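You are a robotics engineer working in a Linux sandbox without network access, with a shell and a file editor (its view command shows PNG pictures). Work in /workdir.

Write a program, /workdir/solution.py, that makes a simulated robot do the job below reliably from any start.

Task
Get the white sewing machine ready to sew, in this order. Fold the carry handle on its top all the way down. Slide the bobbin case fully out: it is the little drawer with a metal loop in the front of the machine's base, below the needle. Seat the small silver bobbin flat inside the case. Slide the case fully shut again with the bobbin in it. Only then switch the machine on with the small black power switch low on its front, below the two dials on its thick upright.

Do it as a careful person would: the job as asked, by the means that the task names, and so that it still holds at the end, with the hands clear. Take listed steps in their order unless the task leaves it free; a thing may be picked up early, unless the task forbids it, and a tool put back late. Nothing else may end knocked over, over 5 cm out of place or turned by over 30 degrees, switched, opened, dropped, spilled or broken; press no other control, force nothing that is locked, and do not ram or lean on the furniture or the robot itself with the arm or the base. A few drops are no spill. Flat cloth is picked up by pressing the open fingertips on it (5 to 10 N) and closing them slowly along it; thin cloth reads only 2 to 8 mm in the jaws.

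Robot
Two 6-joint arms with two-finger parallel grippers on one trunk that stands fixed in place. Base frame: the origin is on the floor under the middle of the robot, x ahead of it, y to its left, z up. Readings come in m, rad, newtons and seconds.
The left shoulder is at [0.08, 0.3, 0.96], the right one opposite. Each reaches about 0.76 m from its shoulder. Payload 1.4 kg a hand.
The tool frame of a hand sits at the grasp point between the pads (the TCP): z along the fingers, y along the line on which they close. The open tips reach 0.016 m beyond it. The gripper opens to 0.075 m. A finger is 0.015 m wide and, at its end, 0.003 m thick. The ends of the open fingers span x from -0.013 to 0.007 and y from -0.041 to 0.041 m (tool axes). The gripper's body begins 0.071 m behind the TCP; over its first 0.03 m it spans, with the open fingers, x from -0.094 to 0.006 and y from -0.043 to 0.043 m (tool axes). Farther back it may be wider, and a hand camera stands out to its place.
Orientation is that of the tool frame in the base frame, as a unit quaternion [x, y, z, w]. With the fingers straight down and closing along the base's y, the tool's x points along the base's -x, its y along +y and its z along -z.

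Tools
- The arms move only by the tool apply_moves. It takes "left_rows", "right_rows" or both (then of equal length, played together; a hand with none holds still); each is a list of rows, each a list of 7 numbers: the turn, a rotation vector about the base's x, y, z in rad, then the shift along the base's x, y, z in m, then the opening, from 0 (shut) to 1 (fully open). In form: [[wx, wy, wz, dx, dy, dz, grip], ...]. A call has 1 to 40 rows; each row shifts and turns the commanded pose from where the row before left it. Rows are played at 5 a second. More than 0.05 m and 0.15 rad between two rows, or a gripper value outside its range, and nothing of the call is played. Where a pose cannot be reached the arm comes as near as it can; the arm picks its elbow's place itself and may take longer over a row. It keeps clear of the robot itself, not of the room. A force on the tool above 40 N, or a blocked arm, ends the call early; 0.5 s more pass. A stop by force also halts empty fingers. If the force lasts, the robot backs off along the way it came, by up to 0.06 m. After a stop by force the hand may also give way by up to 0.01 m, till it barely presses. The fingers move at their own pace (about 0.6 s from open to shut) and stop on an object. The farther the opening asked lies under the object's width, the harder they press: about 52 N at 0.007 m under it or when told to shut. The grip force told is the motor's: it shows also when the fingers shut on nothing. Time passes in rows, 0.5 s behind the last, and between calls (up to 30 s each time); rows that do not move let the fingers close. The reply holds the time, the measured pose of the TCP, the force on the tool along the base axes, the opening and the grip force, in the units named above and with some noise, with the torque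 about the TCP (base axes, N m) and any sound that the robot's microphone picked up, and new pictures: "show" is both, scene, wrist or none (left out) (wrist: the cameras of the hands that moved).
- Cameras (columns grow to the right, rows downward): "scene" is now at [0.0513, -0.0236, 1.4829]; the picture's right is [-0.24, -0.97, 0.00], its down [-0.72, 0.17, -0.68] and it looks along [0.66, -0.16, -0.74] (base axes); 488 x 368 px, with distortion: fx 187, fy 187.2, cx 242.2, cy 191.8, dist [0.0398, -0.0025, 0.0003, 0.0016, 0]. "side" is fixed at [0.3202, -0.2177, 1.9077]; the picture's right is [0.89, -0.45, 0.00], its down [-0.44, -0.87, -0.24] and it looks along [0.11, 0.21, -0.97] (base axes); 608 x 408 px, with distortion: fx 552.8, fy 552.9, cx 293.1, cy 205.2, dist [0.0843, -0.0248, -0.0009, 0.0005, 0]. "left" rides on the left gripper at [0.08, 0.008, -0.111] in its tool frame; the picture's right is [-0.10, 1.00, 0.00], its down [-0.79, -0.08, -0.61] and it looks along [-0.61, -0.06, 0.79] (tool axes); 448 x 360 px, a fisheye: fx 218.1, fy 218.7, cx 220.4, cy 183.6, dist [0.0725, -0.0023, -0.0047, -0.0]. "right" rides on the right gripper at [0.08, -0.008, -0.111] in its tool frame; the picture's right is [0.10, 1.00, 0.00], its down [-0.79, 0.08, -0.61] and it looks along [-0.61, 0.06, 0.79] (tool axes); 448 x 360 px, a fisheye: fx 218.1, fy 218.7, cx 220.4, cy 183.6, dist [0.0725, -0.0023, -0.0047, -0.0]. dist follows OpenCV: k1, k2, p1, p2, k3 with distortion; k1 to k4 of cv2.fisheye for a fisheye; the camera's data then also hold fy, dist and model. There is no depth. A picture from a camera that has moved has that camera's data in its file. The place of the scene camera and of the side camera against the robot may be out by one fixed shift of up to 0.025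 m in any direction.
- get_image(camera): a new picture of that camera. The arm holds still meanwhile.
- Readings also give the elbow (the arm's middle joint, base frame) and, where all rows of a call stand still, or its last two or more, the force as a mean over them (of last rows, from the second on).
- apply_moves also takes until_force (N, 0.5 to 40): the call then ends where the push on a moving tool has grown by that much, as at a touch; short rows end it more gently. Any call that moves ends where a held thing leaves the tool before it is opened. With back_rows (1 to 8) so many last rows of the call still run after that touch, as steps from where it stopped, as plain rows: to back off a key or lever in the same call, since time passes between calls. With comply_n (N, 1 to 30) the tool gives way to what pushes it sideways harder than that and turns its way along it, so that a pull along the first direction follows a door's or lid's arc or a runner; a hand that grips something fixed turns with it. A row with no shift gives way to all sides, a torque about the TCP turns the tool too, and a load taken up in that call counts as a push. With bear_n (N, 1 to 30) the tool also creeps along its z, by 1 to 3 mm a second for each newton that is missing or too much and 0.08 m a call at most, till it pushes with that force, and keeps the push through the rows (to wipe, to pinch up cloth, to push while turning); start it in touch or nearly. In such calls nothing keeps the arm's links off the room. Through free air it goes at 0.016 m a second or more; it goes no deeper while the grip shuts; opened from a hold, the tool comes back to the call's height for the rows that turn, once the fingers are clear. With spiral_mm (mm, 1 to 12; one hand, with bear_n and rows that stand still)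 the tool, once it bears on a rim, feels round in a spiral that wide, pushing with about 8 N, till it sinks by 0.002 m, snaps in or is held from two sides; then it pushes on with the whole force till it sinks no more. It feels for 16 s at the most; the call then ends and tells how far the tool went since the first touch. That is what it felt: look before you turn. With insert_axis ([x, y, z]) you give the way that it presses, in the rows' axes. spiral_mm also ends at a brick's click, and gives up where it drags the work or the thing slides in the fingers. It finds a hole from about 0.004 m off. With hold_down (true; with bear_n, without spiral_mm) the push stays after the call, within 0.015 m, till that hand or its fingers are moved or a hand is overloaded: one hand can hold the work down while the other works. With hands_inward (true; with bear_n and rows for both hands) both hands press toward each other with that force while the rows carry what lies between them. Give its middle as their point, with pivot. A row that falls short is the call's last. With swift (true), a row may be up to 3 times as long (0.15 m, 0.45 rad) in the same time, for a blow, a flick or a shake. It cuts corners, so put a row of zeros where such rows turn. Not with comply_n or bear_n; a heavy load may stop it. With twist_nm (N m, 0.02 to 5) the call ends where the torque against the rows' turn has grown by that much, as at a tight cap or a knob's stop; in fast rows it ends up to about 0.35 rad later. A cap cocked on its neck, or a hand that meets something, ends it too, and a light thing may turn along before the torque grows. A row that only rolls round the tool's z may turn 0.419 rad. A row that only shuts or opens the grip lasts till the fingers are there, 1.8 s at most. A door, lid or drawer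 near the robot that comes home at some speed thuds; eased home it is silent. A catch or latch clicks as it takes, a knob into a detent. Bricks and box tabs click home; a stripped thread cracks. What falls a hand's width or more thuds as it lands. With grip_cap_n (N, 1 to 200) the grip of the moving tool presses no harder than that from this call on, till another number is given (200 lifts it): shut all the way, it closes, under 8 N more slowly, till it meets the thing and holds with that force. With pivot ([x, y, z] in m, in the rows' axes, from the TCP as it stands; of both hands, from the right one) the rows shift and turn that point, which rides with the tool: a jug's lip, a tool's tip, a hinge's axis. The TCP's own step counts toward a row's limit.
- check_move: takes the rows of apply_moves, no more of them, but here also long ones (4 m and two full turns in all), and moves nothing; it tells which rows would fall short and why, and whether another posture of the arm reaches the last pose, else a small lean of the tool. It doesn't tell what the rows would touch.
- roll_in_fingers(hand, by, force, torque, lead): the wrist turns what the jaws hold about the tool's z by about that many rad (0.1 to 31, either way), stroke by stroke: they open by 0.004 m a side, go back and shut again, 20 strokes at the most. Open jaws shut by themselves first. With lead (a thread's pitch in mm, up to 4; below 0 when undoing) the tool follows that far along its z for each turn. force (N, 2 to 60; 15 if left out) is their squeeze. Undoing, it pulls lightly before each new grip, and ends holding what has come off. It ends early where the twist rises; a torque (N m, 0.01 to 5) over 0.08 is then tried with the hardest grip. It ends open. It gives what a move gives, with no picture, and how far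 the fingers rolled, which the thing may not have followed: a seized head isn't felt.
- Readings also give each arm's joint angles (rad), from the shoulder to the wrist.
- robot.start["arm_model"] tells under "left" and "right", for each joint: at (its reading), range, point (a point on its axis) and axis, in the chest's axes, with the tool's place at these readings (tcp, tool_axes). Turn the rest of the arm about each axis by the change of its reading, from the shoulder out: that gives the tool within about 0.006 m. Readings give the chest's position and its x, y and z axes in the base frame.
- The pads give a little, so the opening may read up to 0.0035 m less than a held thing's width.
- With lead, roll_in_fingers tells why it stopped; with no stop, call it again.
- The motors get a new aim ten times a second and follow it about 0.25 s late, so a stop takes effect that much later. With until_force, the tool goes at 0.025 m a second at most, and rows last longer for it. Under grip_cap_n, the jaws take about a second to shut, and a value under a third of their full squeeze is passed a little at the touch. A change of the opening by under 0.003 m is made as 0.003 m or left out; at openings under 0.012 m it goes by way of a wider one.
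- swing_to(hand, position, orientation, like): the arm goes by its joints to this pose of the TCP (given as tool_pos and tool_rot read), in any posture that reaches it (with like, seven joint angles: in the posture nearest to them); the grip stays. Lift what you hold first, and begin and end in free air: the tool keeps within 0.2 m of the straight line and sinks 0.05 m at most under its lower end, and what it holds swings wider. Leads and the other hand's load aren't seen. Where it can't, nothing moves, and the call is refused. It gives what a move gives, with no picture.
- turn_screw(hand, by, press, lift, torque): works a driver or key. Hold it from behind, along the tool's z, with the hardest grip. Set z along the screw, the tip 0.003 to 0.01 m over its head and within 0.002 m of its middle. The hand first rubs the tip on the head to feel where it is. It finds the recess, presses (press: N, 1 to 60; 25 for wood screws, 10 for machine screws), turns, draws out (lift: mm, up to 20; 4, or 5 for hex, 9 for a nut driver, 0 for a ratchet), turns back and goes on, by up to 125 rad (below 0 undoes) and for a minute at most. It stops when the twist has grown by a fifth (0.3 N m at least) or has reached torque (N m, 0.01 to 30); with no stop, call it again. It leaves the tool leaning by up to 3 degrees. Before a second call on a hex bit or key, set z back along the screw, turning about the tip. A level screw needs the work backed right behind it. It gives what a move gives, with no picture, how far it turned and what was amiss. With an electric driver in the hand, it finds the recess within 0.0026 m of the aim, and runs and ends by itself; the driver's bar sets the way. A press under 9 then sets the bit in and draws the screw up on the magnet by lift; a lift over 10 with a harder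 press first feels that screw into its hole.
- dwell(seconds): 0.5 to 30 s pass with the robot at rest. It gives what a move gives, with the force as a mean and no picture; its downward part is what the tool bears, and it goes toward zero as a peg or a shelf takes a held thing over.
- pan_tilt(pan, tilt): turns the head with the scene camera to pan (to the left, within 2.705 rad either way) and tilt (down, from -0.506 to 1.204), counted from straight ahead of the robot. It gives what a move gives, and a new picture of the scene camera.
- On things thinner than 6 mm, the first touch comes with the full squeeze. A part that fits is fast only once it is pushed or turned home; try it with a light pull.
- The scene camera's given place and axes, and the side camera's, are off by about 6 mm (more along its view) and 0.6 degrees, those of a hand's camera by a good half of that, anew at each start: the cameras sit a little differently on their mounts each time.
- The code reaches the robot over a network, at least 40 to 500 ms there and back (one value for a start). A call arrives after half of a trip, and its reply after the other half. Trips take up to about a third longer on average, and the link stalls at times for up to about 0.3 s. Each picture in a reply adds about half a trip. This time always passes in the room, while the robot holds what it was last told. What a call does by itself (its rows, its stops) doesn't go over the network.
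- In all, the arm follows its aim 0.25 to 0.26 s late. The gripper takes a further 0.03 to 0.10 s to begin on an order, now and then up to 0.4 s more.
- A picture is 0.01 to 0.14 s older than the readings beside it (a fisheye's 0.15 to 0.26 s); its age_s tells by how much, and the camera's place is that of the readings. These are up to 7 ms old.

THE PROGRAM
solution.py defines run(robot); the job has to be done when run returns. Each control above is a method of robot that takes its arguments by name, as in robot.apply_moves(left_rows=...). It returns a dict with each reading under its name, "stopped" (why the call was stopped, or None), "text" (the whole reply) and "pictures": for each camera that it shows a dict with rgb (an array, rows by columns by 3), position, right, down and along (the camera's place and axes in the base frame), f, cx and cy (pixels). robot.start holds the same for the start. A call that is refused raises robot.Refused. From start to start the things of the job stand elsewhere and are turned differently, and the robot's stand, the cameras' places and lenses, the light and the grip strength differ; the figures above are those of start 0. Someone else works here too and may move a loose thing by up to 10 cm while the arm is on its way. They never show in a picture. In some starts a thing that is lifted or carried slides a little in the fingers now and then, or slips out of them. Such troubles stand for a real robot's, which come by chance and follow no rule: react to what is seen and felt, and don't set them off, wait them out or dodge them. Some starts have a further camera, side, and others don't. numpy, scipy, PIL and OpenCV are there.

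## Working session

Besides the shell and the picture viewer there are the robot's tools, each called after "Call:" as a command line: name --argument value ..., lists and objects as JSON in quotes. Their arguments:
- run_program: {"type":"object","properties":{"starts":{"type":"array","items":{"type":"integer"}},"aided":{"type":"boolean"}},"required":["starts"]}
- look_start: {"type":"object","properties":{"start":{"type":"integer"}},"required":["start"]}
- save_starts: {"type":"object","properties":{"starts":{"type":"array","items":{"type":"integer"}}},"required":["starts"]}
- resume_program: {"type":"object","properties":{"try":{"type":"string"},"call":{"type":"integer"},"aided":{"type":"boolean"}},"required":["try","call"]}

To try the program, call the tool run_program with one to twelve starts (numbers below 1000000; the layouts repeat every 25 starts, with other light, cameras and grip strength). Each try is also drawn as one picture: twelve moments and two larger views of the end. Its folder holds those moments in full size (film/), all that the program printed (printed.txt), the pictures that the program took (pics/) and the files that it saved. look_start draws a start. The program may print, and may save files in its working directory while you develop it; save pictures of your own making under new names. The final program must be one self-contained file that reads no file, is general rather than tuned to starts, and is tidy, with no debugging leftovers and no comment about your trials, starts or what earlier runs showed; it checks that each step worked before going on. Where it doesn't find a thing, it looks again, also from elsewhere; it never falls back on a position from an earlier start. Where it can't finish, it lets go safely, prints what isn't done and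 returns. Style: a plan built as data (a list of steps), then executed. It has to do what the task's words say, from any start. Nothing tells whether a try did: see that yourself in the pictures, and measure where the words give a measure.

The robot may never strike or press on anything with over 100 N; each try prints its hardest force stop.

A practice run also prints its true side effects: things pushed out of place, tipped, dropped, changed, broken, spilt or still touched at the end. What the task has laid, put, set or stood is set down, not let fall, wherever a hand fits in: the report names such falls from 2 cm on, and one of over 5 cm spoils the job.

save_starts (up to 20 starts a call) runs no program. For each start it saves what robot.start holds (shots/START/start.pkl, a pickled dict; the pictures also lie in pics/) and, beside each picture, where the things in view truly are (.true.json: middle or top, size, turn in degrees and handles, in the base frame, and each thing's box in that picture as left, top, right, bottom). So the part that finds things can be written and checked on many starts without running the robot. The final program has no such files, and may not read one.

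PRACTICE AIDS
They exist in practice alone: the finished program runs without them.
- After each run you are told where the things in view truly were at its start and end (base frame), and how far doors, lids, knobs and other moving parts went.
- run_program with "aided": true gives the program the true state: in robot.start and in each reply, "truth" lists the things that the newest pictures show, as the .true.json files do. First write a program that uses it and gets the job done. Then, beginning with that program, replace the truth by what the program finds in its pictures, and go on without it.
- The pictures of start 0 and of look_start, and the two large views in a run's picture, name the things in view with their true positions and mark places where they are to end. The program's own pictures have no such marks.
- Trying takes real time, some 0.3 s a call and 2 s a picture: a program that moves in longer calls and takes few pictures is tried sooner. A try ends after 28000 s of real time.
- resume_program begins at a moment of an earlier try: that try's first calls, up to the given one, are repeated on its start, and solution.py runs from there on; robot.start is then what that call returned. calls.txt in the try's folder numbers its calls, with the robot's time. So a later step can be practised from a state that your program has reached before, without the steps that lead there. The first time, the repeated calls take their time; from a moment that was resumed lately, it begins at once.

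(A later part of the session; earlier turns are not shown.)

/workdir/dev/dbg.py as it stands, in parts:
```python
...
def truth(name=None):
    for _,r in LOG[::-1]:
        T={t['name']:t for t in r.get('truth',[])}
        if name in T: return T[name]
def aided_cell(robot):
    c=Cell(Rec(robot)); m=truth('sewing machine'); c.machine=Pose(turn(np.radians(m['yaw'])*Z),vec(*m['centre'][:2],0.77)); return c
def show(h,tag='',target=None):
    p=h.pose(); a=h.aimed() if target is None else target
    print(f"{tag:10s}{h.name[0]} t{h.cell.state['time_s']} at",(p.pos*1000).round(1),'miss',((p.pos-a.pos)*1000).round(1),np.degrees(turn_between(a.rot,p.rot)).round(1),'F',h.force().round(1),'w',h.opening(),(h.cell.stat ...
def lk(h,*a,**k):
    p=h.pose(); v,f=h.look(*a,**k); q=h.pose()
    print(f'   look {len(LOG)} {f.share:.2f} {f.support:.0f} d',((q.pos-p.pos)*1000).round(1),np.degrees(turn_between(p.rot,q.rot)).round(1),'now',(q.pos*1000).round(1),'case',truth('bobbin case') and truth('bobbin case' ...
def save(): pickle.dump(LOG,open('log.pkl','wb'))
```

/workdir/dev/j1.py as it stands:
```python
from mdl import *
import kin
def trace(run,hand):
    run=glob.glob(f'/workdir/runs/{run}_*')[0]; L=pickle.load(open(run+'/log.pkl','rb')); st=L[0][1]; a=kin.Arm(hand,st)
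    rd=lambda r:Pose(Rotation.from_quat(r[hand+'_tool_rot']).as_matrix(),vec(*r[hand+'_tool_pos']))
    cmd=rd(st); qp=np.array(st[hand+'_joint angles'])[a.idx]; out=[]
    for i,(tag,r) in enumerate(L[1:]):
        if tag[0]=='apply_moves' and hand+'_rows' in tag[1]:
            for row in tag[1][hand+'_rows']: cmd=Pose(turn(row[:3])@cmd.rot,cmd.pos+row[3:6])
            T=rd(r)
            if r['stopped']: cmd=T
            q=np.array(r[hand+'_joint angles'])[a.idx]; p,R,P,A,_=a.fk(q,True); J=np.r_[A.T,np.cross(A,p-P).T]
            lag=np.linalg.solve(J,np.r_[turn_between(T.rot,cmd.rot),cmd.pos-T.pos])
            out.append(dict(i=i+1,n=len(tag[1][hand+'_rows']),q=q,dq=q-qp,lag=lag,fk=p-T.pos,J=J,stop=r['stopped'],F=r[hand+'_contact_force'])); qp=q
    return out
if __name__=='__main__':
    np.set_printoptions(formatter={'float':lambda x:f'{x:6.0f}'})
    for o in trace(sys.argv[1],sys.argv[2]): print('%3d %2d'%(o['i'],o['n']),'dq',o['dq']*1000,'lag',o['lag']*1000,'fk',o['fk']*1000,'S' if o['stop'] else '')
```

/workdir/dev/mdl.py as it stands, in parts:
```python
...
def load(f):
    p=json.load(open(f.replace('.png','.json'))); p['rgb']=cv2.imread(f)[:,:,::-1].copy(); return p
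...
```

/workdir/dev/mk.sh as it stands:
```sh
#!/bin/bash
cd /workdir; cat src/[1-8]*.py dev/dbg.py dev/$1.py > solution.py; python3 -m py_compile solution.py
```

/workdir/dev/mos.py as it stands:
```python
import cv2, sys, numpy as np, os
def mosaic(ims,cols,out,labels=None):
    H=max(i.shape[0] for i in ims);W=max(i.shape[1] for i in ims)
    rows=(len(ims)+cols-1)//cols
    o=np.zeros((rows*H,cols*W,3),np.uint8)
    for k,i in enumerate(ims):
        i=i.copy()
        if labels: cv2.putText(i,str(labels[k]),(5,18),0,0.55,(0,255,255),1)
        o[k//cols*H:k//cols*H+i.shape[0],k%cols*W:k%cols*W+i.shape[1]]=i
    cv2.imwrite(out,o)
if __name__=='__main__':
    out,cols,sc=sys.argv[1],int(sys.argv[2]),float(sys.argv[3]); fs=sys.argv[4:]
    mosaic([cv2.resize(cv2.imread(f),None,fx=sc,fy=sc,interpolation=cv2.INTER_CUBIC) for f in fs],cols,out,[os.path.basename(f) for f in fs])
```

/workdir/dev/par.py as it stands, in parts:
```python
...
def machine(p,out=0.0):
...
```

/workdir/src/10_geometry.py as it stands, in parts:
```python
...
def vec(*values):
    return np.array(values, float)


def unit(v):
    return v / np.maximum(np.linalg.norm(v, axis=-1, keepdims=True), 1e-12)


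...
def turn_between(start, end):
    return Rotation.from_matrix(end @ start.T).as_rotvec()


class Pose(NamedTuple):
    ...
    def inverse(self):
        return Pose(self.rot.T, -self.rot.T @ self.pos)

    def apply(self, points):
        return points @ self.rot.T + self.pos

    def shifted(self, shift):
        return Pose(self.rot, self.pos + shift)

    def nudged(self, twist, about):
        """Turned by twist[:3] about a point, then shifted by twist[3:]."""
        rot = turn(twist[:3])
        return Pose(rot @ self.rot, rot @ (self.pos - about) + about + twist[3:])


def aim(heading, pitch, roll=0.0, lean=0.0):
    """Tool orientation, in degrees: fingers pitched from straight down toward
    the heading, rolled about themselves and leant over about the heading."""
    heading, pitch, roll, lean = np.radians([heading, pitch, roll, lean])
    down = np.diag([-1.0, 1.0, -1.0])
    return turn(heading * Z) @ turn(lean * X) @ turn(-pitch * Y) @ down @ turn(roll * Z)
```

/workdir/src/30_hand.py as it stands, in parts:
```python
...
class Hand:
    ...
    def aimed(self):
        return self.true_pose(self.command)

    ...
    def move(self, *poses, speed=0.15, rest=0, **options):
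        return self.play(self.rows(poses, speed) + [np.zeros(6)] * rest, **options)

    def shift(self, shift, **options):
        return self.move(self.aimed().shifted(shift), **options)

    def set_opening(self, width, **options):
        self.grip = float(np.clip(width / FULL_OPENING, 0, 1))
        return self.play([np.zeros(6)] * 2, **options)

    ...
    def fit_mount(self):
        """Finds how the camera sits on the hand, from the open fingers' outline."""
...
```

```bash
cd /workdir; python3 - <<'E'
import re
s=open('src/30_hand.py').read()
s=s.replace('''    def set_opening(self''','''    def miss(self, target):
        pose = self.pose()
        return np.r_[turn_between(pose.rot, target.rot), target.pos - pose.pos]

    def settle(self, target, tolerance=0.002, tries=8):
        """Leads the soft joints on by what they still fall short of the target."""
        for _ in range(tries):
            miss = self.miss(target)
            if np.linalg.norm(miss[3:]) < tolerance and np.linalg.norm(miss[:3]) < 0.03:
                return True
            self.move(self.aimed().nudged(miss, self.aimed().pos))
        return False

    def set_opening(self''')
open('src/30_hand.py','w').write(s)
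E
cat >> dev/dbg.py <<'E'
def now(n):
    t=truth(n); return t and t['now']
def mpos():
    t=truth('sewing machine'); return t['centre'][:2],t['yaw']
def heard(c):
    t=c.state['text']; return [l for l in t.split('\n') if 'sound' in l.lower() or 'click' in l.lower() or 'thud' in l.lower()]
E
cat > dev/x4.py <<'E'
def run(robot):
    c=aided_cell(robot); L,R=c.left,c.right
    H='sewing machine carry handle'; P='sewing machine power'
    try:
        R.move(Pose(aim(90,40),vec(-0.05,-0.30,0.14))); print(R.fit_mount().share); lk(R,0.0,(0.05,0.008))
        R.set_opening(0)
        j=c.machine.inverse().apply(vec(0.06,-0.3,0.9)); head=np.degrees(np.arctan2(-j[1],-j[0])); print(head)
        rot=aim(head,72); way=unit(rot[:,2]*(1,1,0))
        bar=vec(-0.005,0.01,0.335)
        for d,z in ((0.22,-0.03),(0.14,0.0),(0.07,0.025)):
            t=Pose(rot,bar-d*way+z*Z); R.move(t); show(R,'go',t); lk(R,0.0,(0.03,0.006))
        t=Pose(rot,bar+0.005*way+0.022*Z); R.move(t); show(R,'over',t); R.settle(t,0.003); show(R,'over',t); lk(R)
        for i in range(4):
            R.shift(-0.008*Z,speed=0.04); show(R,'press'); print(now(H),heard(c))
        for i in range(9):
            R.shift(vec(0,-0.005,-0.005),speed=0.04); show(R,'drag'); print(now(H),heard(c))
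            if i in(3,8): lk(R)
        for i in range(2):
            R.shift(vec(0,0,-0.008),speed=0.04); show(R,'press'); print(now(H),heard(c))
        R.move(R.pose().shifted(0.04*Z)); print(now(H),mpos())
        for d,z in ((0.07,0.025),(0.14,0.04),(0.14,0.0),(0.22,-0.03)):
            t=Pose(rot,bar-d*way+z*Z); R.move(t); show(R,'go',t); lk(R,0.0,(0.03,0.006))
        c.robot.get_image(camera='scene')
        rot=aim(85,80,-90); tip=vec(0.143,-0.067,0.095)-rot@vec(0.006,0,0.016)
        R.move(Pose(aim(85,70,-40),vec(0.05,-0.22,0.2)),Pose(rot,tip+vec(-0.01,-0.11,0.02))); show(R,'sw'); lk(R,0.0,(0.04,0.008))
        for d in (0.06,0.03,0.015):
            t=Pose(rot,tip-d*Y); R.move(t); R.settle(t); show(R,'sw',t); lk(R,0.0)
        t=Pose(rot,tip); R.settle(t); show(R,'in',t); lk(R,0.0)
        for i in range(9):
            R.shift(0.005*X,speed=0.04); show(R,'push'); print(now(P),heard(c))
            if now(P) and now(P)>0.0095: break
        lk(R)
        R.move(R.pose().shifted(-0.004*X)); 
        for d in (0.015,0.03,0.06,0.11):
            t=Pose(rot,tip-d*Y); R.move(t); show(R,'sw',t); lk(R,0.0)
        c.robot.get_image(camera='scene'); print(now(P),mpos())
    finally: save()
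E
dev/mk.sh x4
```

```text
(no output)
```

Call:
run_program --starts '[21]' --aided true

```text
start 21: the program ran to its end; ended at 63 s after 77 calls; force stops 0; side effects: none; picture: runs/008_start21/film.png
truly, at the start (base frame, m): sewing machine carry handle middle [0.654, -0.089, 1.095], turned to 0.0 degrees (shut 0.0, open 85.0); bobbin case middle [0.507, -0.052, 0.806], slid to 0.0 (shut 0.0, open 0.052); bobbin middle [0.288, 0.166, 0.776], turned -42.0 degrees; sewing machine bobbin case top [0.516, -0.042, 0.803], turned -45.0 degrees; sewing machine power middle [0.71, -0.259, 0.865], slid to 0.0 (shut 0.0, open 0.01); sewing machine reverse key middle [0.532, -0.054, 0.955], slid to -0.0 (shut 0.0, open 0.003); sewing machine tension dial middle [0.564, -0.101, 1.02], turned to 50.0 degrees (shut 0.0, open 100.0); sewing machine length dial middle [0.691, -0.249, 0.92], turned to 100.0 degrees (shut 0.0, open 150.0); sewing machine start key middle [0.508, -0.03, 0.955], slid to -0.0 (shut 0.0, open 0.003); sewing machine stitch dial middle [0.691, -0.249, 0.995], turned to 0.0 degrees (shut 0.0, open 110.0); sewing machine middle [0.651, -0.099, 0.916], turned -45.0 degrees; presser foot lever middle [0.575, -0.017, 0.898], slid to 0.0 (shut 0.0, open 0.012); sewing machine plug middle [0.82, -0.367, 0.88], turned -135.0 degrees; sewing machine handwheel middle [0.804, -0.252, 0.995], turned to 0.0 degrees (shut 0.0, open 360.0); thread spool middle [0.753, -0.152, 1.09], turned 135.0 degrees; sewing machine cord middle [0.831, -0.303, 0.789]
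truly, at the end (base frame, m): sewing machine carry handle middle [0.642, -0.11, 1.067], turned to 85.0 degrees (shut 0.0, open 85.0); bobbin case middle [0.515, -0.056, 0.806], slid to 0.0 (shut 0.0, open 0.052); bobbin middle [0.288, 0.166, 0.776], turned -42.0 degrees; sewing machine bobbin case top [0.524, -0.047, 0.803], turned -43.0 degrees; sewing machine power middle [0.726, -0.256, 0.865], slid to 0.0002 (shut 0.0, open 0.01); sewing machine length dial middle [0.707, -0.247, 0.92], turned to 100.0 degrees (shut 0.0, open 150.0); sewing machine stitch dial middle [0.707, -0.247, 0.995], turned to 0.0 degrees (shut 0.0, open 110.0); sewing machine plug middle [0.82, -0.367, 0.88], turned -135.0 degrees; sewing machine cord middle [0.837, -0.301, 0.79]; sewing machine middle [0.66, -0.098, 0.916], turned -43.0 degrees; sewing machine handwheel middle [0.819, -0.245, 0.995], turned to 0.0 degrees (shut 0.0, open 360.0); sewing machine tension dial middle [0.574, -0.103, 1.02], turned to 50.0 degrees (shut 0.0, open 100.0); sewing machine reverse key middle [0.54, -0.058, 0.955], slid to -0.0 (shut 0.0, open 0.003); presser foot lever middle [0.582, -0.019, 0.898], slid to 0.0002 (shut 0.0, open 0.012); thread spool middle [0.764, -0.147, 1.09], turned 138.0 degrees; sewing machine start key middle [0.515, -0.034, 0.955], slid to -0.0 (shut 0.0, open 0.003)
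truly, parts that move: sewing machine carry handle turns from 0 (shut) to 85 (open) degrees: 0 at the start, 0 to 85 on the way, 85 at the end; bobbin case slides from 0 (shut) to 52 (open) mm: 0 at the start, 0 to 0 on the way, 0 at the end; sewing machine power slides from 0 (shut) to 10 (open) mm: 0 at the start, 0 to 0.2 on the way, 0.2 at the end; sewing machine reverse key slides from 0 (shut) to 3 (open) mm: -0 at the start, -0 to -0 on the way, -0 at the end; sewing machine tension dial turns from 0 (shut) to 100 (open) degrees: 50 at the start, 50 to 50 on the way, 50 at the end; sewing machine length dial turns from 0 (shut) to 150 (open) degrees: 100 at the start, 100 to 100 on the way, 100 at the end; sewing machine start key slides from 0 (shut) to 3 (open) mm: -0 at the start, -0 to -0 on the way, -0 at the end; sewing machine stitch dial turns from 0 (shut) to 110 (open) degrees: 0 at the start, 0 to 0 on the way, 0 at the end
 [-0.1  0.2  0.1] F [-3.2 -4.2  1.9] w 0.0 
   look 49 0.80 168 d [-0.4  0.   0. ] [ 0.1  0.1 -0. ] now [ 135.7 -112.4   97.3] case 0.0
sw        r t44.2 at [135.8 -97.6  96.5] miss [ 0.1 -0.5 -1.3] [-0.   0.1 -0. ] F [-3.3 -3.8  2.4] w 0.0 
   look 52 0.81 168 d [0.2 0.1 0.3] [ 0.1 -0.1  0. ] now [135.9 -97.5  96.8] case 0.0
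in        r t48.7 at [136.8 -83.1  99. ] miss [ 1.1 -0.9  1.2] [0.1 0.1 0.1] F [-3.5 -8.1  4.5] w 0.0 
   look 58 0.79 152 d [ 0.3 -0.5  0.4] [ 0.  -0.1  0. ] now [137.1 -83.6  99.4] case 0.0
push      r t49.9 at [137.5 -83.6  99.2] miss [ 1.1 -6.6 12.5] [ 1.3 -1.2  0.7] F [ -8.9 -13.    5.9] w 0.0 
0.0 []
push      r t50.7 at [140.  -83.   98.5] miss [-1.3 -6.1 11.8] [ 1.6 -1.1  1.6] F [ -8.4 -11.4   4.8] w 0.0 
0.0 []
push      r t51.5 at [143.6 -82.2  97.1] miss [-2.7 -5.3 10.4] [ 1.3 -0.7  1.9] F [ -8.8 -10.3   4.7] w 0.0 
0.0 []
push      r t52.3 at [144.3 -81.7  96.9] miss [-7.1 -4.8 10.2] [ 1.5 -0.3  2.9] F [-11.9 -14.7   6.8] w 0.0 
0.0 []
push      r t53.1 at [146.8 -79.3  96.8] miss [-9.5 -2.4 10.1] [ 1.6 -0.1  3.8] F [-14.  -15.3   6.9] w 0.0 
0.0001 []
push      r t54.0 at [148.7 -77.2  96.9] miss [-12.7  -0.3  10.2] [ 1.5 -0.   4.4] F [-10.9 -12.3   5.7] w 0.0 
0.0001 []
push      r t54.8 at [150.3 -75.7  96.7] miss [-16.1   1.2  10. ] [1.6 0.1 5.1] F [-11.7 -12.4   5. ] w 0.0 
0.0001 []
push      r t55.6 at [152.5 -74.2  96.9] miss [-18.8   2.8  10.2] [1.6 0.4 5.7] F [-12.  -12.4   5.7] w 0.0 
0.0002 []
push      r t56.4 at [155.4 -72.9  96.9] miss [-21.    4.   10.2] [1.6 0.3 6. ] F [-14.1 -14.2   6.7] w 0.0 
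0.0002 []
   look 68 0.51 97 d [-9.3 -7.8  0.7] [-2.2  1.5 -0.3] now [146.1 -80.7  97.6] case -0.0
sw        r t58.4 at [135.4 -98.7  83.3] miss [ -0.3  -1.5 -14.5] [-0.6  1.3  0.1] F [ 3.9  1.5 -2.1] w 0.0 
   look 71 0.73 147 d [-2.  -4.  -3.4] [ 1.5 -1.  -1.6] now [ 133.3 -102.7   79.9] case 0.0
sw        r t59.6 at [ 134.6 -110.    92.9] miss [-1.1  2.2 -4.9] [0.3 0.3 0.1] F [ 2.8  2.9 -3.6] w 0.0 
   look 73 0.79 169 d [-1.5  2.1  1.1] [ 0.5 -0.3 -0.2] now [ 133.1 -107.9   94. ] case 0.0
sw        r t61.0 at [ 134.8 -141.5   89.8] miss [-0.8  0.7 -8. ] [-0.3  1.  -0.3] F [ 3.1  3.1 -3.3] w 0.0 
   look 75 0.80 163 d [-0.4 -0.6 -0.7] [-0.2  0.1  0.1] now [ 134.4 -142.1   89.1] case 0.0
sw        r t62.3 at [ 136.  -191.8   88.7] miss [ 0.4  0.4 -9. ] [-0.7  1.5 -0.3] F [ 3.9  2.6 -3.5] w 0.0 
   look 77 0.81 158 d [-0.8 -0.2 -0.2] [0.  0.  0.1] now [ 135.2 -192.    88.5] case 0.0
0.0002 ([0.66, -0.098], -43.0)
```

```bash
cd /workdir; head -62 runs/008_start21/printed.txt; ls runs/008_start21/pics
```

```text
0.9773011038881586
   look 4 0.81 158 d [-1.  -1.2 -2.9] [-1.1 -2.8  1.1] now [ -50.7 -301.6  134.2] case 0.0
63.783247143580766
go        r t6.6 at [-102.9 -189.1  294.5] miss [ -0.7  -1.7 -10.5] [-1.5  0.6 -0.1] F [ 0.6  0.1 -3.6] w 0.0 
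   look 7 0.64 95 d [ 0.  -4.6  1.5] [ 0.4  0.2 -1.7] now [-102.9 -193.7  296. ] case 0.0
go        r t8.2 at [ -69.3 -117.   336.3] miss [-2.5 -1.4  1.3] [ 0.5  0.1 -0.3] F [-3.2 -4.  -3.2] w 0.0 
   look 9 0.58 51 d [-2.7  0.1  1.5] [ 0.4 -0.  -0.1] now [ -72.  -116.8  337.8] case 0.0
go        r t9.7 at [-37.4 -55.1 361.8] miss [-1.5 -2.3  1.8] [ 0.5 -0.  -0.3] F [-3.5 -7.3 -4.7] w 0.0 
   look 11 0.32 16 d [0. 0. 0.] [0. 0. 0.] now [-37.4 -55.1 361.8] case 0.0
over      r t11.3 at [ -4.   13.9 362.2] miss [-1.2 -0.6  5.2] [ 0.6 -0.1 -0.3] F [ -6.6 -12.4  -6.3] w 0.0 
over      r t12.1 at [ -3.4  14.1 358. ] miss [-0.6 -0.4  1. ] [ 0.   0.2 -0.2] F [-3.7 -9.1 -4. ] w 0.0 
   look 14 0.25 9 d [0. 0. 0.] [0. 0. 0.] now [ -3.4  14.1 358. ] case 0.0
press     r t13.5 at [ -2.1  15.7 342.9] miss [-0.6  0.6 -1. ] [ 0.   0.5 -0.4] F [ 4.1 10.6  4.9] w 0.0 
-0.0 []
press     r t14.5 at [ -1.3  18.1 342.1] miss [0.3 3.  6.2] [ 1.2 -0.1 -0.2] F [3.1 7.2 3.8] w 0.0 
0.0 []
press     r t15.5 at [ -0.8  18.7 341.6] miss [ 0.8  3.7 13.7] [ 2.4 -0.8 -0.2] F [2.8 6.6 4.1] w 0.0 
-0.0 []
press     r t16.5 at [ -0.3  19.6 341.5] miss [ 1.2  4.5 21.6] [ 3.4 -1.2 -0.1] F [2.1 6.9 5.8] w 0.0 
-0.0 []
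drag      r t17.3 at [ -0.3  18.9 342. ] miss [ 1.3  8.9 27.1] [ 4.8 -2.   0.2] F [4.3 8.1 5.8] w 0.0 
0.3 []
drag      r t18.2 at [ -0.3  15.  342. ] miss [ 1.3  9.9 32.1] [ 5.6 -2.3  0.4] F [ 5.1 11.6  6.3] w 0.0 
5.3 []
drag      r t19.0 at [ -0.6   9.5 341.3] miss [ 1.   9.4 36.4] [ 6.1 -2.6  0.3] F [ 4.4 10.   7. ] w 0.0 
12.3 []
drag      r t19.8 at [ -0.4   4.9 339.9] miss [ 1.1  9.9 40. ] [ 6.5 -2.7  0.4] F [2.3 6.9 5. ] w 0.0 
18.3 []
   look 23 0.33 10 d [0. 0. 0.] [0. 0. 0.] now [ -0.4   4.9 339.9] case 0.0
drag      r t20.9 at [ -0.3   0.6 338.2] miss [ 1.2 10.6 43.3] [ 6.9 -3.   0.6] F [3.1 7.5 8.1] w 0.0 
24.4 []
drag      r t21.8 at [ -0.5  -4.8 335.7] miss [ 1.1 10.2 45.8] [ 7.  -3.4  0.5] F [2.1 4.7 5.8] w 0.0 
32.2 []
drag      r t22.6 at [ -0.6 -10.3 331.7] miss [ 1.   9.6 46.8] [ 7.  -3.4  0.4] F [1.3 4.6 5.9] w 0.0 
41.3 []
drag      r t23.4 at [  1.5 -18.3 313.4] miss [ 3.1  6.6 33.5] [ 5.1 -2.6 -0. ] F [0.6 1.7 3.4] w 0.0 
72.0 []
drag      r t24.2 at [  1.2 -21.  305.3] miss [ 2.8  8.9 30.4] [ 4.8 -2.5 -0.1] F [4. 9. 5.] w 0.0 
85.0 []
   look 29 0.56 32 d [1.4 2.6 1.3] [ 2.2  1.5 -0.4] now [  2.7 -18.4 306.6] case 0.0
press     r t25.6 at [  3.5 -17.5 305.9] miss [ 3.6  9.9 37.7] [ 5.7 -3.  -0.2] F [1.5 4.7 5.1] w 0.0 
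85.0 []
press     r t26.6 at [  3.8 -16.6 305.6] miss [ 3.9 10.8 45.4] [ 6.8 -3.6 -0.2] F [1.9 3.2 5.2] w 0.0 
85.0 []
85.0 ([0.651, -0.099], -45.0)
go        r t28.9 at [-34.1 -51.  352.1] miss [ 1.8  1.8 -7.9] [-0.5  0.5 -0.1] F [-2.8 -4.9 -4.9] w 0.0 
   look 34 0.37 24 d [0. 0. 0.] [0. 0. 0.] now [-34.1 -51.  352.1] case 0.0
go        r t30.5 at [ -64.2 -111.9  374.7] miss [ 2.7  3.7 -0.3] [ 0.3  0.  -0.2] F [2.8 3.7 3.5] w 0.0 
   look 36 0.54 38 d [-0.6 -4.7 -2.7] [-1.7 -2.   0.2] now [ -64.8 -116.5  372. ] case 0.0
go        r t31.9 at [ -65.4 -114.2  331.5] miss [ 1.4  1.4 -3.5] [-0.8 -0.  -0.1] F [0.8 4.  2.6] w 0.0 
   look 38 0.57 60 d [-0.5  2.5  0.7] [-0.9  0.4  0.1] now [ -65.9 -111.7  332.2] case 0.0
go        r t33.4 at [-100.7 -186.9  303.2] miss [ 1.5  0.5 -1.8] [-0.7  0.  -0.1] F [1.9 4.9 2.2] w 0.0 
   look 40 0.67 100 d [ 1.5  0.5 -0.5] [-0.1  0.1  0.1] now [ -99.1 -186.5  302.7] case 0.0
sw        r t37.8 at [ 124.  -192.9  117.9] miss [-1.7 -0.7  0.1] [-0.   0.7 -0.3] F [-3.7 -1.6  3. ] w 0.0 
   look 43 0.77 166 d [1.  7.1 2.7] [ 0.4  0.7 -0.4] now [ 125.  -185.8  120.6] case 0.0
sw        r t40.0 at [ 136.  -141.9   96.9] miss [ 0.3  0.2 -0.9] [-0.2  0.3 -0.1] F [-4.  -3.3  2.7] w 0.0 
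   look 46 0.83 169 d [ 1.  -1.5  0.5] [-0.  -0.2 -0.5] now [ 137.  -143.4   97.4] case 0.0
sw        r t42.2 at [ 136.1 -112.4   97.3] miss [ 0.5 -0.3 -0.5] [-0.1  0.2  0.1] F [-3.2 -4.2  1.9] w 0.0 
   look 49 0.80 168 d [-0.4  0.   0. ] [ 0.1  0.1 -0. ] now [ 135.7 -112.4   97.3] case 0.0
sw        r t44.2 at [135.8 -97.6  96.5] miss [ 0.1 -0.5 -1.3] [-0.   0.1 -0. ] F [-3.3 -3.8  2.4] w 0.0 
   look 52 0.81 168 d [0.2 0.1 0.3] [ 0.1 -0.1  0. ] now [135.9 -97.5  96.8] case 0.0
in        r t48.7 at [136.8 -83.1  99. ] miss [ 1.1 -0.9  1.2] [0.1 0.1 0.1] F [-3.5 -8.1  4.5] w 0.0 
000_left.json
000_left.png
000_right.json
000_right.png
000_scene.json
000_scene.png
000_side.json
000_side.png
002_right.json
002_right.png
003_right.json
003_right.png
007_right.json
007_right.png
009_right.json
009_right.png
011_right.json
011_right.png
015_right.json
015_right.png
025_right.json
025_right.png
032_right.json
032_right.png
038_right.json
038_right.png
040_right.json
040_right.png
042_right.json
042_right.png
045_right.json
045_right.png
046_scene.json
046_scene.png
048_right.json
048_right.png
052_right.json
052_right.png
055_right.json
055_right.png
059_right.json
059_right.png
065_right.json
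065_right.png
077_right.json
077_right.png
080_right.json
080_right.png
082_right.json
082_right.png
085_right.json
085_right.png
087_right.json
087_right.png
088_scene.json
088_scene.png
```

```bash
cd /workdir; P=runs/008_start21/pics; python3 dev/mos.py dev/a.png 3 1.45 $P/048_right.png $P/055_right.png $P/059_right.png $P/065_right.png $P/077_right.png $P/080_right.png; python3 dev/mos.py dev/b.png 4 1.1 $P/007_right.png $P/009_right.png $P/011_right.png $P/015_right.png $P/032_right.png $P/040_right.png $P/042_right.png $P/045_right.png
```

```text
(no output)
```

View /workdir/dev/a.png

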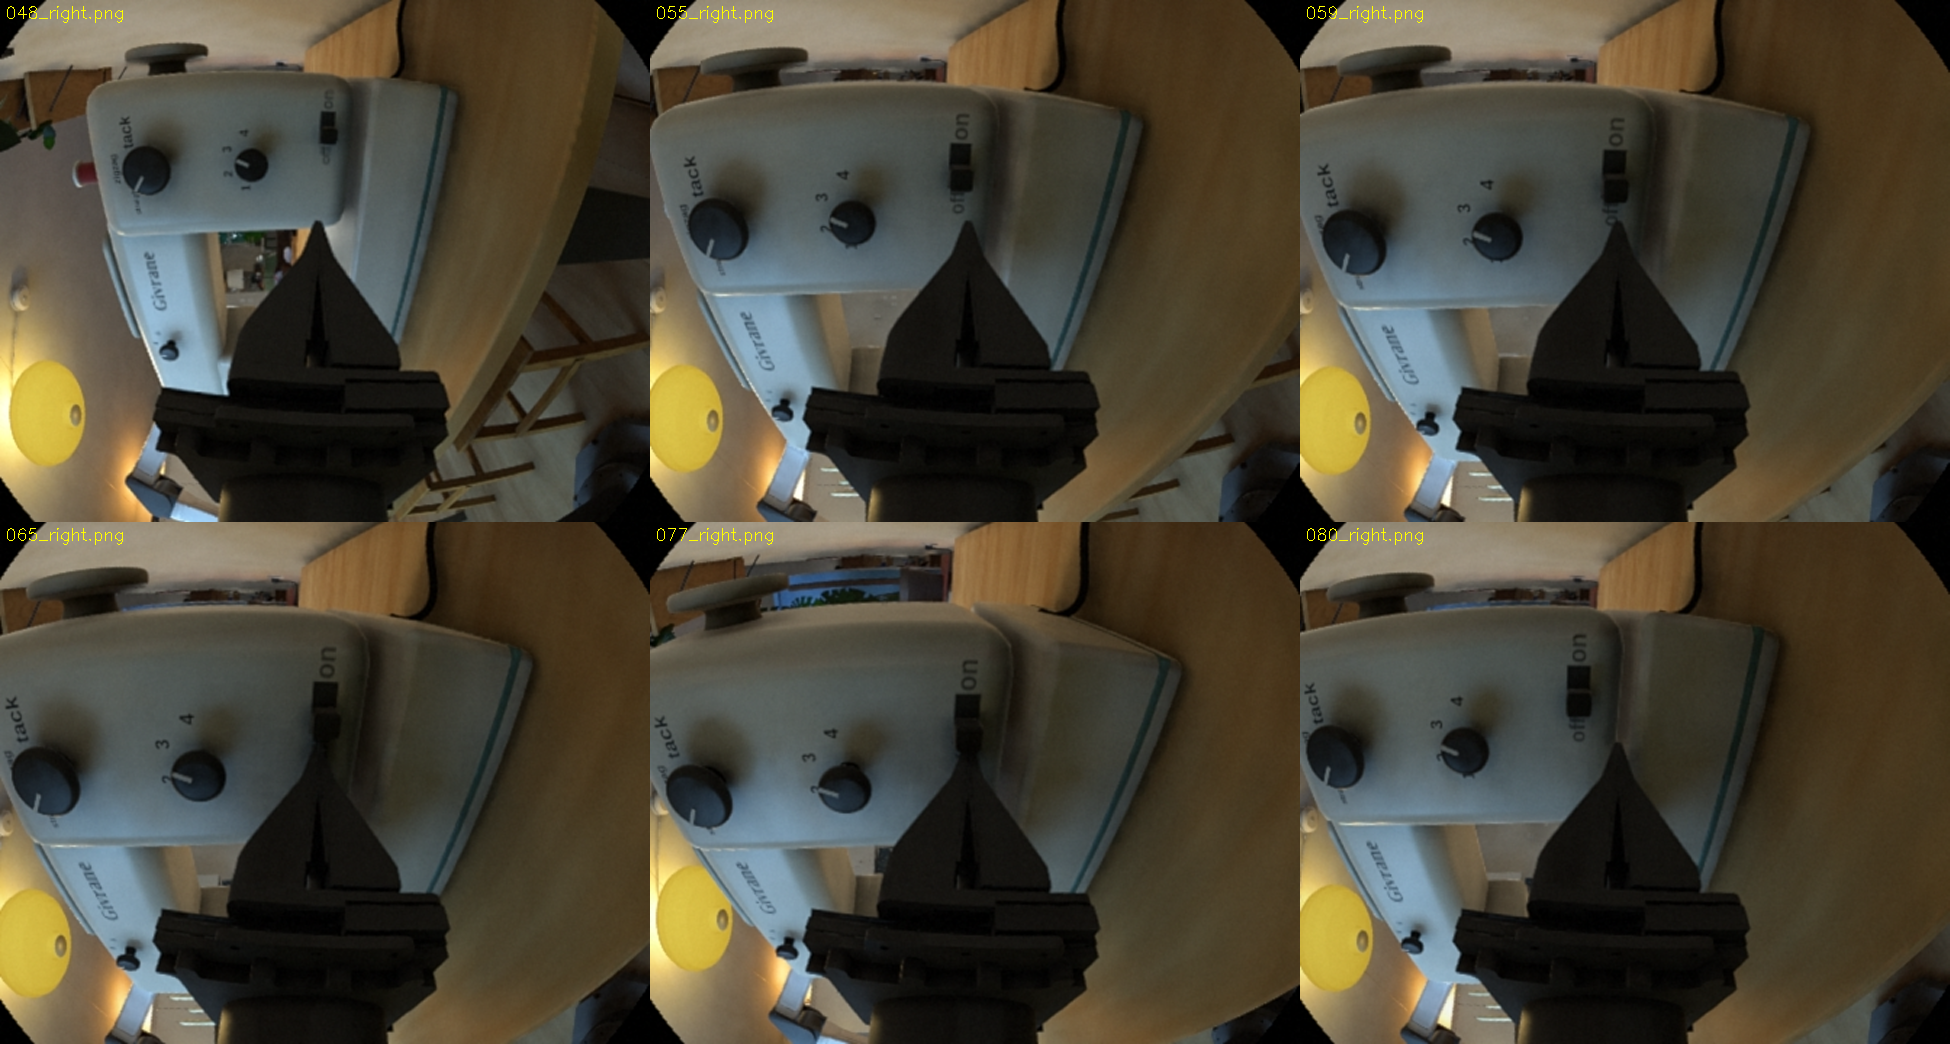

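View /workdir/dev/b.png

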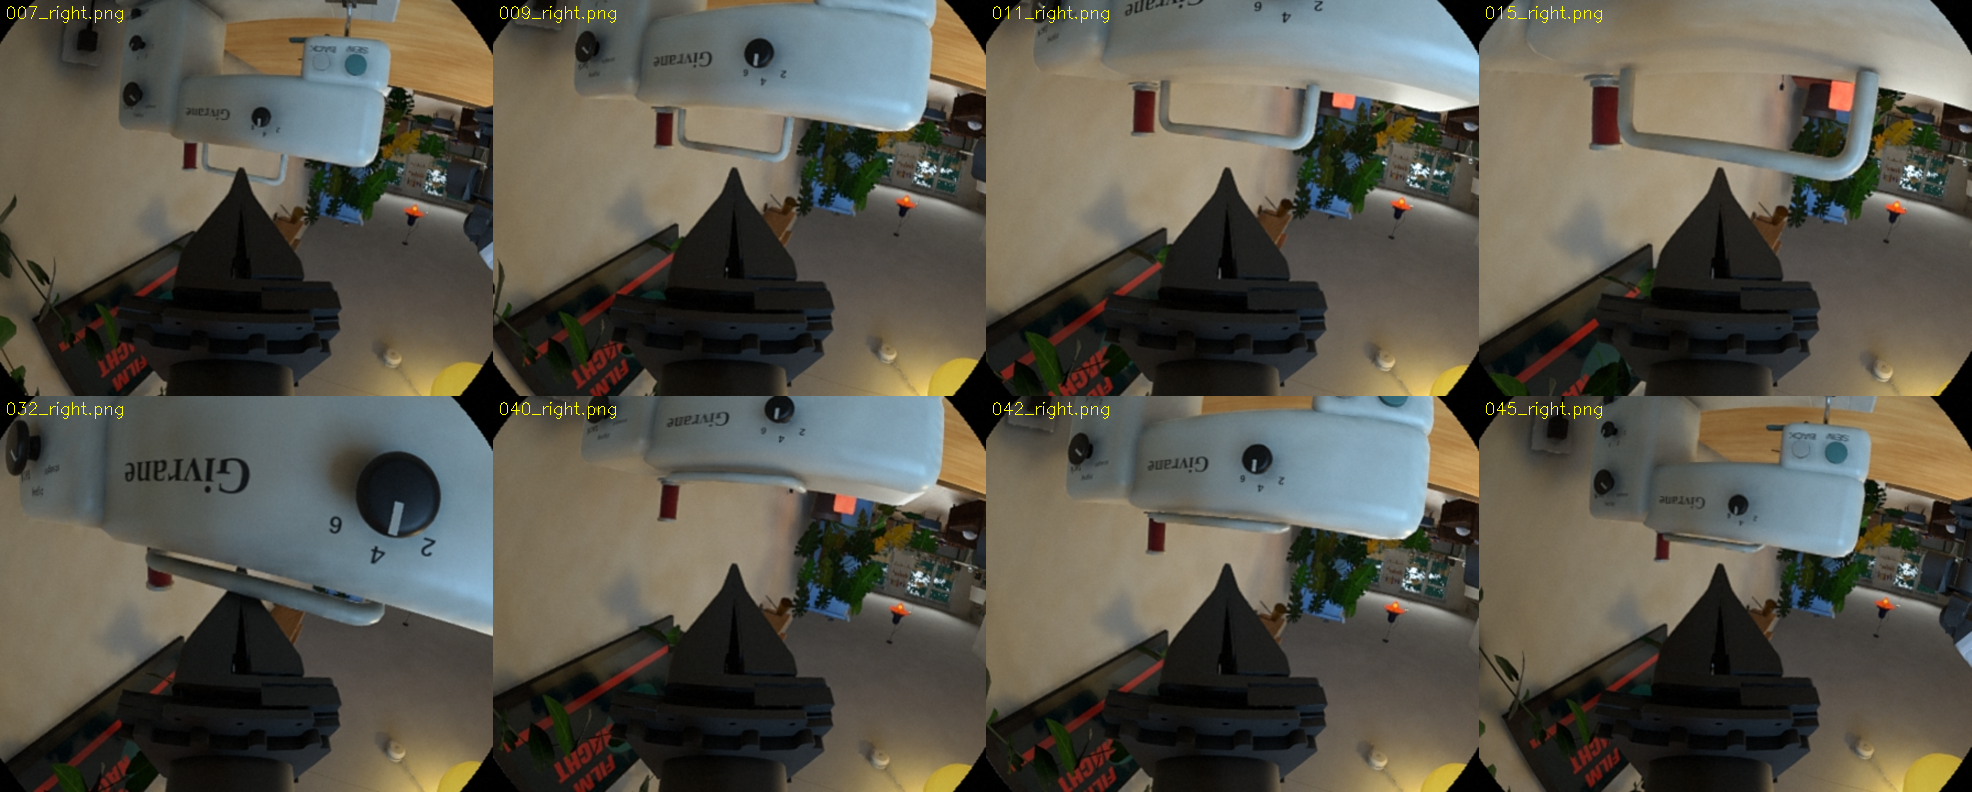

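```bash
cd /workdir/dev; cat > j2.py <<'E'
from j1 import *
def rows(run,hand):
    o=trace(run,hand); L=pickle.load(open(glob.glob(f'/workdir/runs/{run}_*')[0]+'/log.pkl','rb'))
    for x in o:
        r=L[x['i']][1]; x['tau']=x['J'].T@np.r_[r[hand+'_moment'],r[hand+'_contact_force']]; x['text']=r['text']; x['r']=r
    return o
if __name__=='__main__':
    o=rows('008','right')+rows('006','left')
    lag=np.array([x['lag'] for x in o]); tau=np.array([x['tau'] for x in o])
    for j in range(6):
        k,c=np.polyfit(lag[:,j],-tau[:,j],1); print(j,round(k,1),round(c,2),np.std(-tau[:,j]-k*lag[:,j]-c).round(2))
    np.set_printoptions(formatter={'float':lambda x:f'{x:6.1f}'})
    for x in rows('008','right'): print(x['i'],x['lag']*1000,x['tau'])
    print(x['text'])
E
python3 j2.py
```

```text
0 54.7 0.05 0.39
1 53.0 0.5 1.03
2 86.8 0.03 1.01
3 14.5 0.17 0.97
4 16.0 0.1 0.25
5 9.3 0.05 0.09
1 [  -2.1   -9.1    1.3    0.7   -9.1   -7.9] [   0.0   -0.0   -0.3   -0.2   -0.0    0.1]
4 [  -1.0   -9.5    2.2   -0.5   -4.2   -0.4] [   0.1   -0.2   -0.9   -0.6   -0.0   -0.1]
5 [  -0.4   -8.3  -12.1   -7.8   -1.2    1.0] [  -0.2    1.4    1.6    0.7    0.0   -0.1]
7 [  -6.0   12.0  -13.5    8.9  -10.3   -8.5] [   0.5    0.7    2.0    1.2   -0.1    0.1]
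9 [  -1.7   15.2  -19.9   12.5   -5.3   -5.4] [  -0.1    1.0    2.7    1.8    0.1    0.0]
11 [  -2.6    8.8   -2.9    4.7   -6.3   -5.2] [   0.3    1.4    3.1    2.9   -0.1    0.1]
12 [  -3.5    9.4    0.9   -0.8   -8.7  -10.1] [  -0.5    0.8    2.0    1.9    0.1    0.0]
14 [  -1.8   -4.2    5.9   -4.9   -5.1   -9.9] [   0.5   -1.2   -2.6   -2.3   -0.0    0.1]
15 [  -2.0   -6.8   19.6    7.0   -3.7   -8.9] [   0.1   -1.1   -2.0   -1.6    0.0    0.1]
16 [  -2.2    2.2   13.0   29.2   -5.4   -8.1] [   0.1   -1.4   -2.2   -1.6    0.1    0.0]
17 [  -1.9    2.5   28.3   31.3   -4.5   -9.4] [   0.6   -2.5   -3.0   -1.9   -0.1    0.1]
18 [  -4.4   -2.4   32.1   61.2   -2.6   -8.3] [  -0.3   -2.1   -3.1   -2.1    0.2    0.0]
19 [  -4.6   -0.7   34.1   73.4   -0.6   -8.9] [   0.2   -1.8   -3.6   -2.5    0.0    0.1]
20 [  -5.2    5.4   33.7   76.3   -2.7   -9.8] [   0.2   -2.6   -4.0   -2.5    0.0    0.1]
21 [  -5.1    5.9   40.2   76.6   -1.5  -10.7] [   0.6   -1.8   -2.8   -1.7   -0.1    0.0]
23 [  -4.9    6.3   44.8   80.1    1.4  -10.0] [   0.2   -3.6   -4.3   -2.4    0.1    0.1]
24 [  -6.0   11.2   41.5   84.7   -1.5   -5.6] [   0.1   -2.6   -3.1   -1.6    0.0    0.0]
25 [  -6.6   14.8   41.7   79.7   -5.1   -6.4] [   0.5   -2.8   -3.1   -1.6   -0.1    0.1]
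26 [  -2.0   13.4   25.3   60.8   -6.0   -4.5] [   0.1   -1.9   -1.9   -1.0   -0.0    0.1]
27 [  -5.5    4.5   31.7   57.6  -10.7   -4.9] [   0.3   -1.7   -3.4   -1.9    0.0    0.0]
29 [  -4.0    7.1   39.7   65.8   -7.0   -5.1] [   0.5   -2.3   -2.9   -1.5   -0.0    0.0]
30 [  -4.5   11.4   43.8   78.8   -8.0   -5.4] [  -0.2   -2.5   -2.8   -1.4    0.1   -0.0]
31 [  -1.2   -6.1    1.4   -3.5   -0.9   -1.2] [  -0.2    0.0   -0.8   -0.6    0.1   -0.0]
32 [   2.4  -13.6   -2.9    4.1    2.0   -3.9] [   0.3    1.6    2.6    1.6   -0.2    0.0]
34 [   1.6  -14.3   10.3    8.8   -0.9   -3.2] [  -0.4   -0.9   -2.1   -1.4    0.1   -0.0]
36 [  -0.3  -12.8    9.9   -9.1   -3.4    5.7] [   0.5   -0.6   -1.6   -1.0   -0.1   -0.0]
38 [   1.9   -9.7   10.1  -12.2   -0.6    5.9] [   0.1   -0.3   -1.7   -1.1   -0.0   -0.0]
41 [  -2.0    7.3  -10.5    3.0   -5.5  -12.8] [   0.7   -1.1    0.2   -0.2   -0.5    0.0]
43 [   2.6    7.0   -9.9   23.7    7.5  -10.4] [  -0.0   -2.1   -0.4   -0.7   -0.5   -0.2]
44 [   2.1    7.6   -7.8   14.5    5.3  -10.8] [   0.3   -1.1    0.3   -0.3   -0.6   -0.1]
46 [   1.9    6.9   -4.4   16.7    2.2   -0.3] [   0.3   -1.5    0.5   -0.5   -0.7   -0.2]
47 [   3.8    6.6   -1.7   10.0    6.5    0.7] [  -0.3   -0.7    0.5   -0.2   -0.3   -0.1]
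49 [   2.3   10.7   -4.7    6.5    8.5    1.9] [   0.1   -1.2    0.1   -0.5   -0.5   -0.2]
50 [   3.2    8.2   -5.4    8.5    9.4    0.7] [  -0.1   -1.0    0.2   -0.3   -0.4   -0.1]
52 [   7.1    9.6   -7.9   14.8   10.7    2.8] [   0.4   -1.8    0.3   -0.6   -0.7   -0.2]
53 [   9.8   12.2  -11.4   21.5   11.8    1.1] [  -0.4   -1.2    0.7   -0.4   -0.5   -0.2]
54 [  11.5   15.9  -14.9   24.9    9.0    3.0] [  -1.0   -1.3    0.7   -0.4   -0.4   -0.1]
55 [  16.2   18.1  -12.1   21.1   18.7    4.6] [  -0.7    0.1    2.1    0.2   -0.7    0.0]
56 [  19.9   19.6  -10.8   20.1   24.5    2.4] [  -1.5   -1.9    0.3   -0.5   -0.4   -0.0]
58 [  15.9   25.5  -26.8   30.5   28.2    3.3] [  -1.1   -2.2    1.3   -0.6   -0.9   -0.2]
59 [  16.5   21.6  -26.5   36.2   45.1    1.2] [  -0.6   -1.8    1.2   -0.5   -1.0   -0.2]
60 [  14.5   21.3  -25.7   29.0   47.4    0.2] [  -0.1   -1.7    1.2   -0.5   -1.1   -0.2]
61 [  13.7   23.2  -31.6   31.6   66.8   -2.9] [  -0.5   -2.5    1.6   -0.6   -1.4   -0.2]
62 [  11.1   19.0  -23.6   26.4   80.1   -1.6] [   0.3   -2.4    2.0   -0.5   -1.8   -0.2]
63 [   6.3   19.7  -23.1   22.8   85.5   -1.1] [   0.1   -2.1    1.3   -0.5   -1.5   -0.3]
64 [   2.8   19.6  -24.9   24.2   94.4   -0.8] [   0.5   -1.6    1.8   -0.3   -1.6   -0.2]
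65 [  -0.2   20.5  -24.2   20.0  102.3   -2.9] [   0.6   -2.0    1.5   -0.5   -1.7   -0.3]
66 [  -3.6   21.0  -26.5   22.3  103.9   -2.2] [   0.7   -2.4    1.6   -0.5   -2.0   -0.3]
68 [   3.1   -8.2    0.6   13.2   16.4   -2.3] [  -0.8    0.3   -0.5    0.0    0.5    0.0]
69 [   3.3  -30.0   10.8   -2.0    7.5   -4.6] [  -1.1    0.9   -0.1    0.4    0.5    0.1]
71 [  -3.9  -19.5    8.5   19.6    0.3  -11.8] [  -0.1    1.7    0.3    0.5    0.5    0.1]
73 [  -3.1  -16.3    4.4    2.0   -5.5  -10.9] [  -0.1    1.6    0.2    0.5    0.5    0.2]
75 [  -1.8  -15.3   10.4  -20.3   -6.4   -3.8] [  -0.5    1.5    0.0    0.5    0.7    0.2]
time_s: 62.3
left_tool_pos: [0.3977, 0.3029, 0.8854]
left_tool_rot: [-0.001, 1.0, 0.004, 0.001]
left_contact_force: [0.3, 0.9, 0.3]
left_moment: [-0.02, 0.02, -0.02]
left_width: 0.075
left_finger_force: 0.0
left_joint angles: [-0.005, 0.466, 0.0, 1.627, 1.047, 1.578, -0.003]
left_elbow: [0.1992, 0.3009, 1.196]
right_tool_pos: [0.6278, -0.333, 0.8582]
right_tool_rot: [0.698, -0.323, 0.232, -0.596]
right_contact_force: [4.6, -0.9, -3.5]
right_moment: [0.05, 0.09, -0.12]
right_width: 0.0
right_finger_force: 44.8
right_joint angles: [-0.267, 0.892, 0.0, 1.901, -0.876, 0.564, -1.803]
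right_elbow: [0.2769, -0.3589, 1.126]
right joints allow a turn about the tool's z of: [3.84, -0.175]
chest position: [0.0001, 0.0001, 0.9599]
chest axes: [[1.0, 0.0, 0.0], [0.0, 1.0, 0.0], [0.0, 0.0, 1.0]]
head pan, tilt: [-0.311, 0.902]
```

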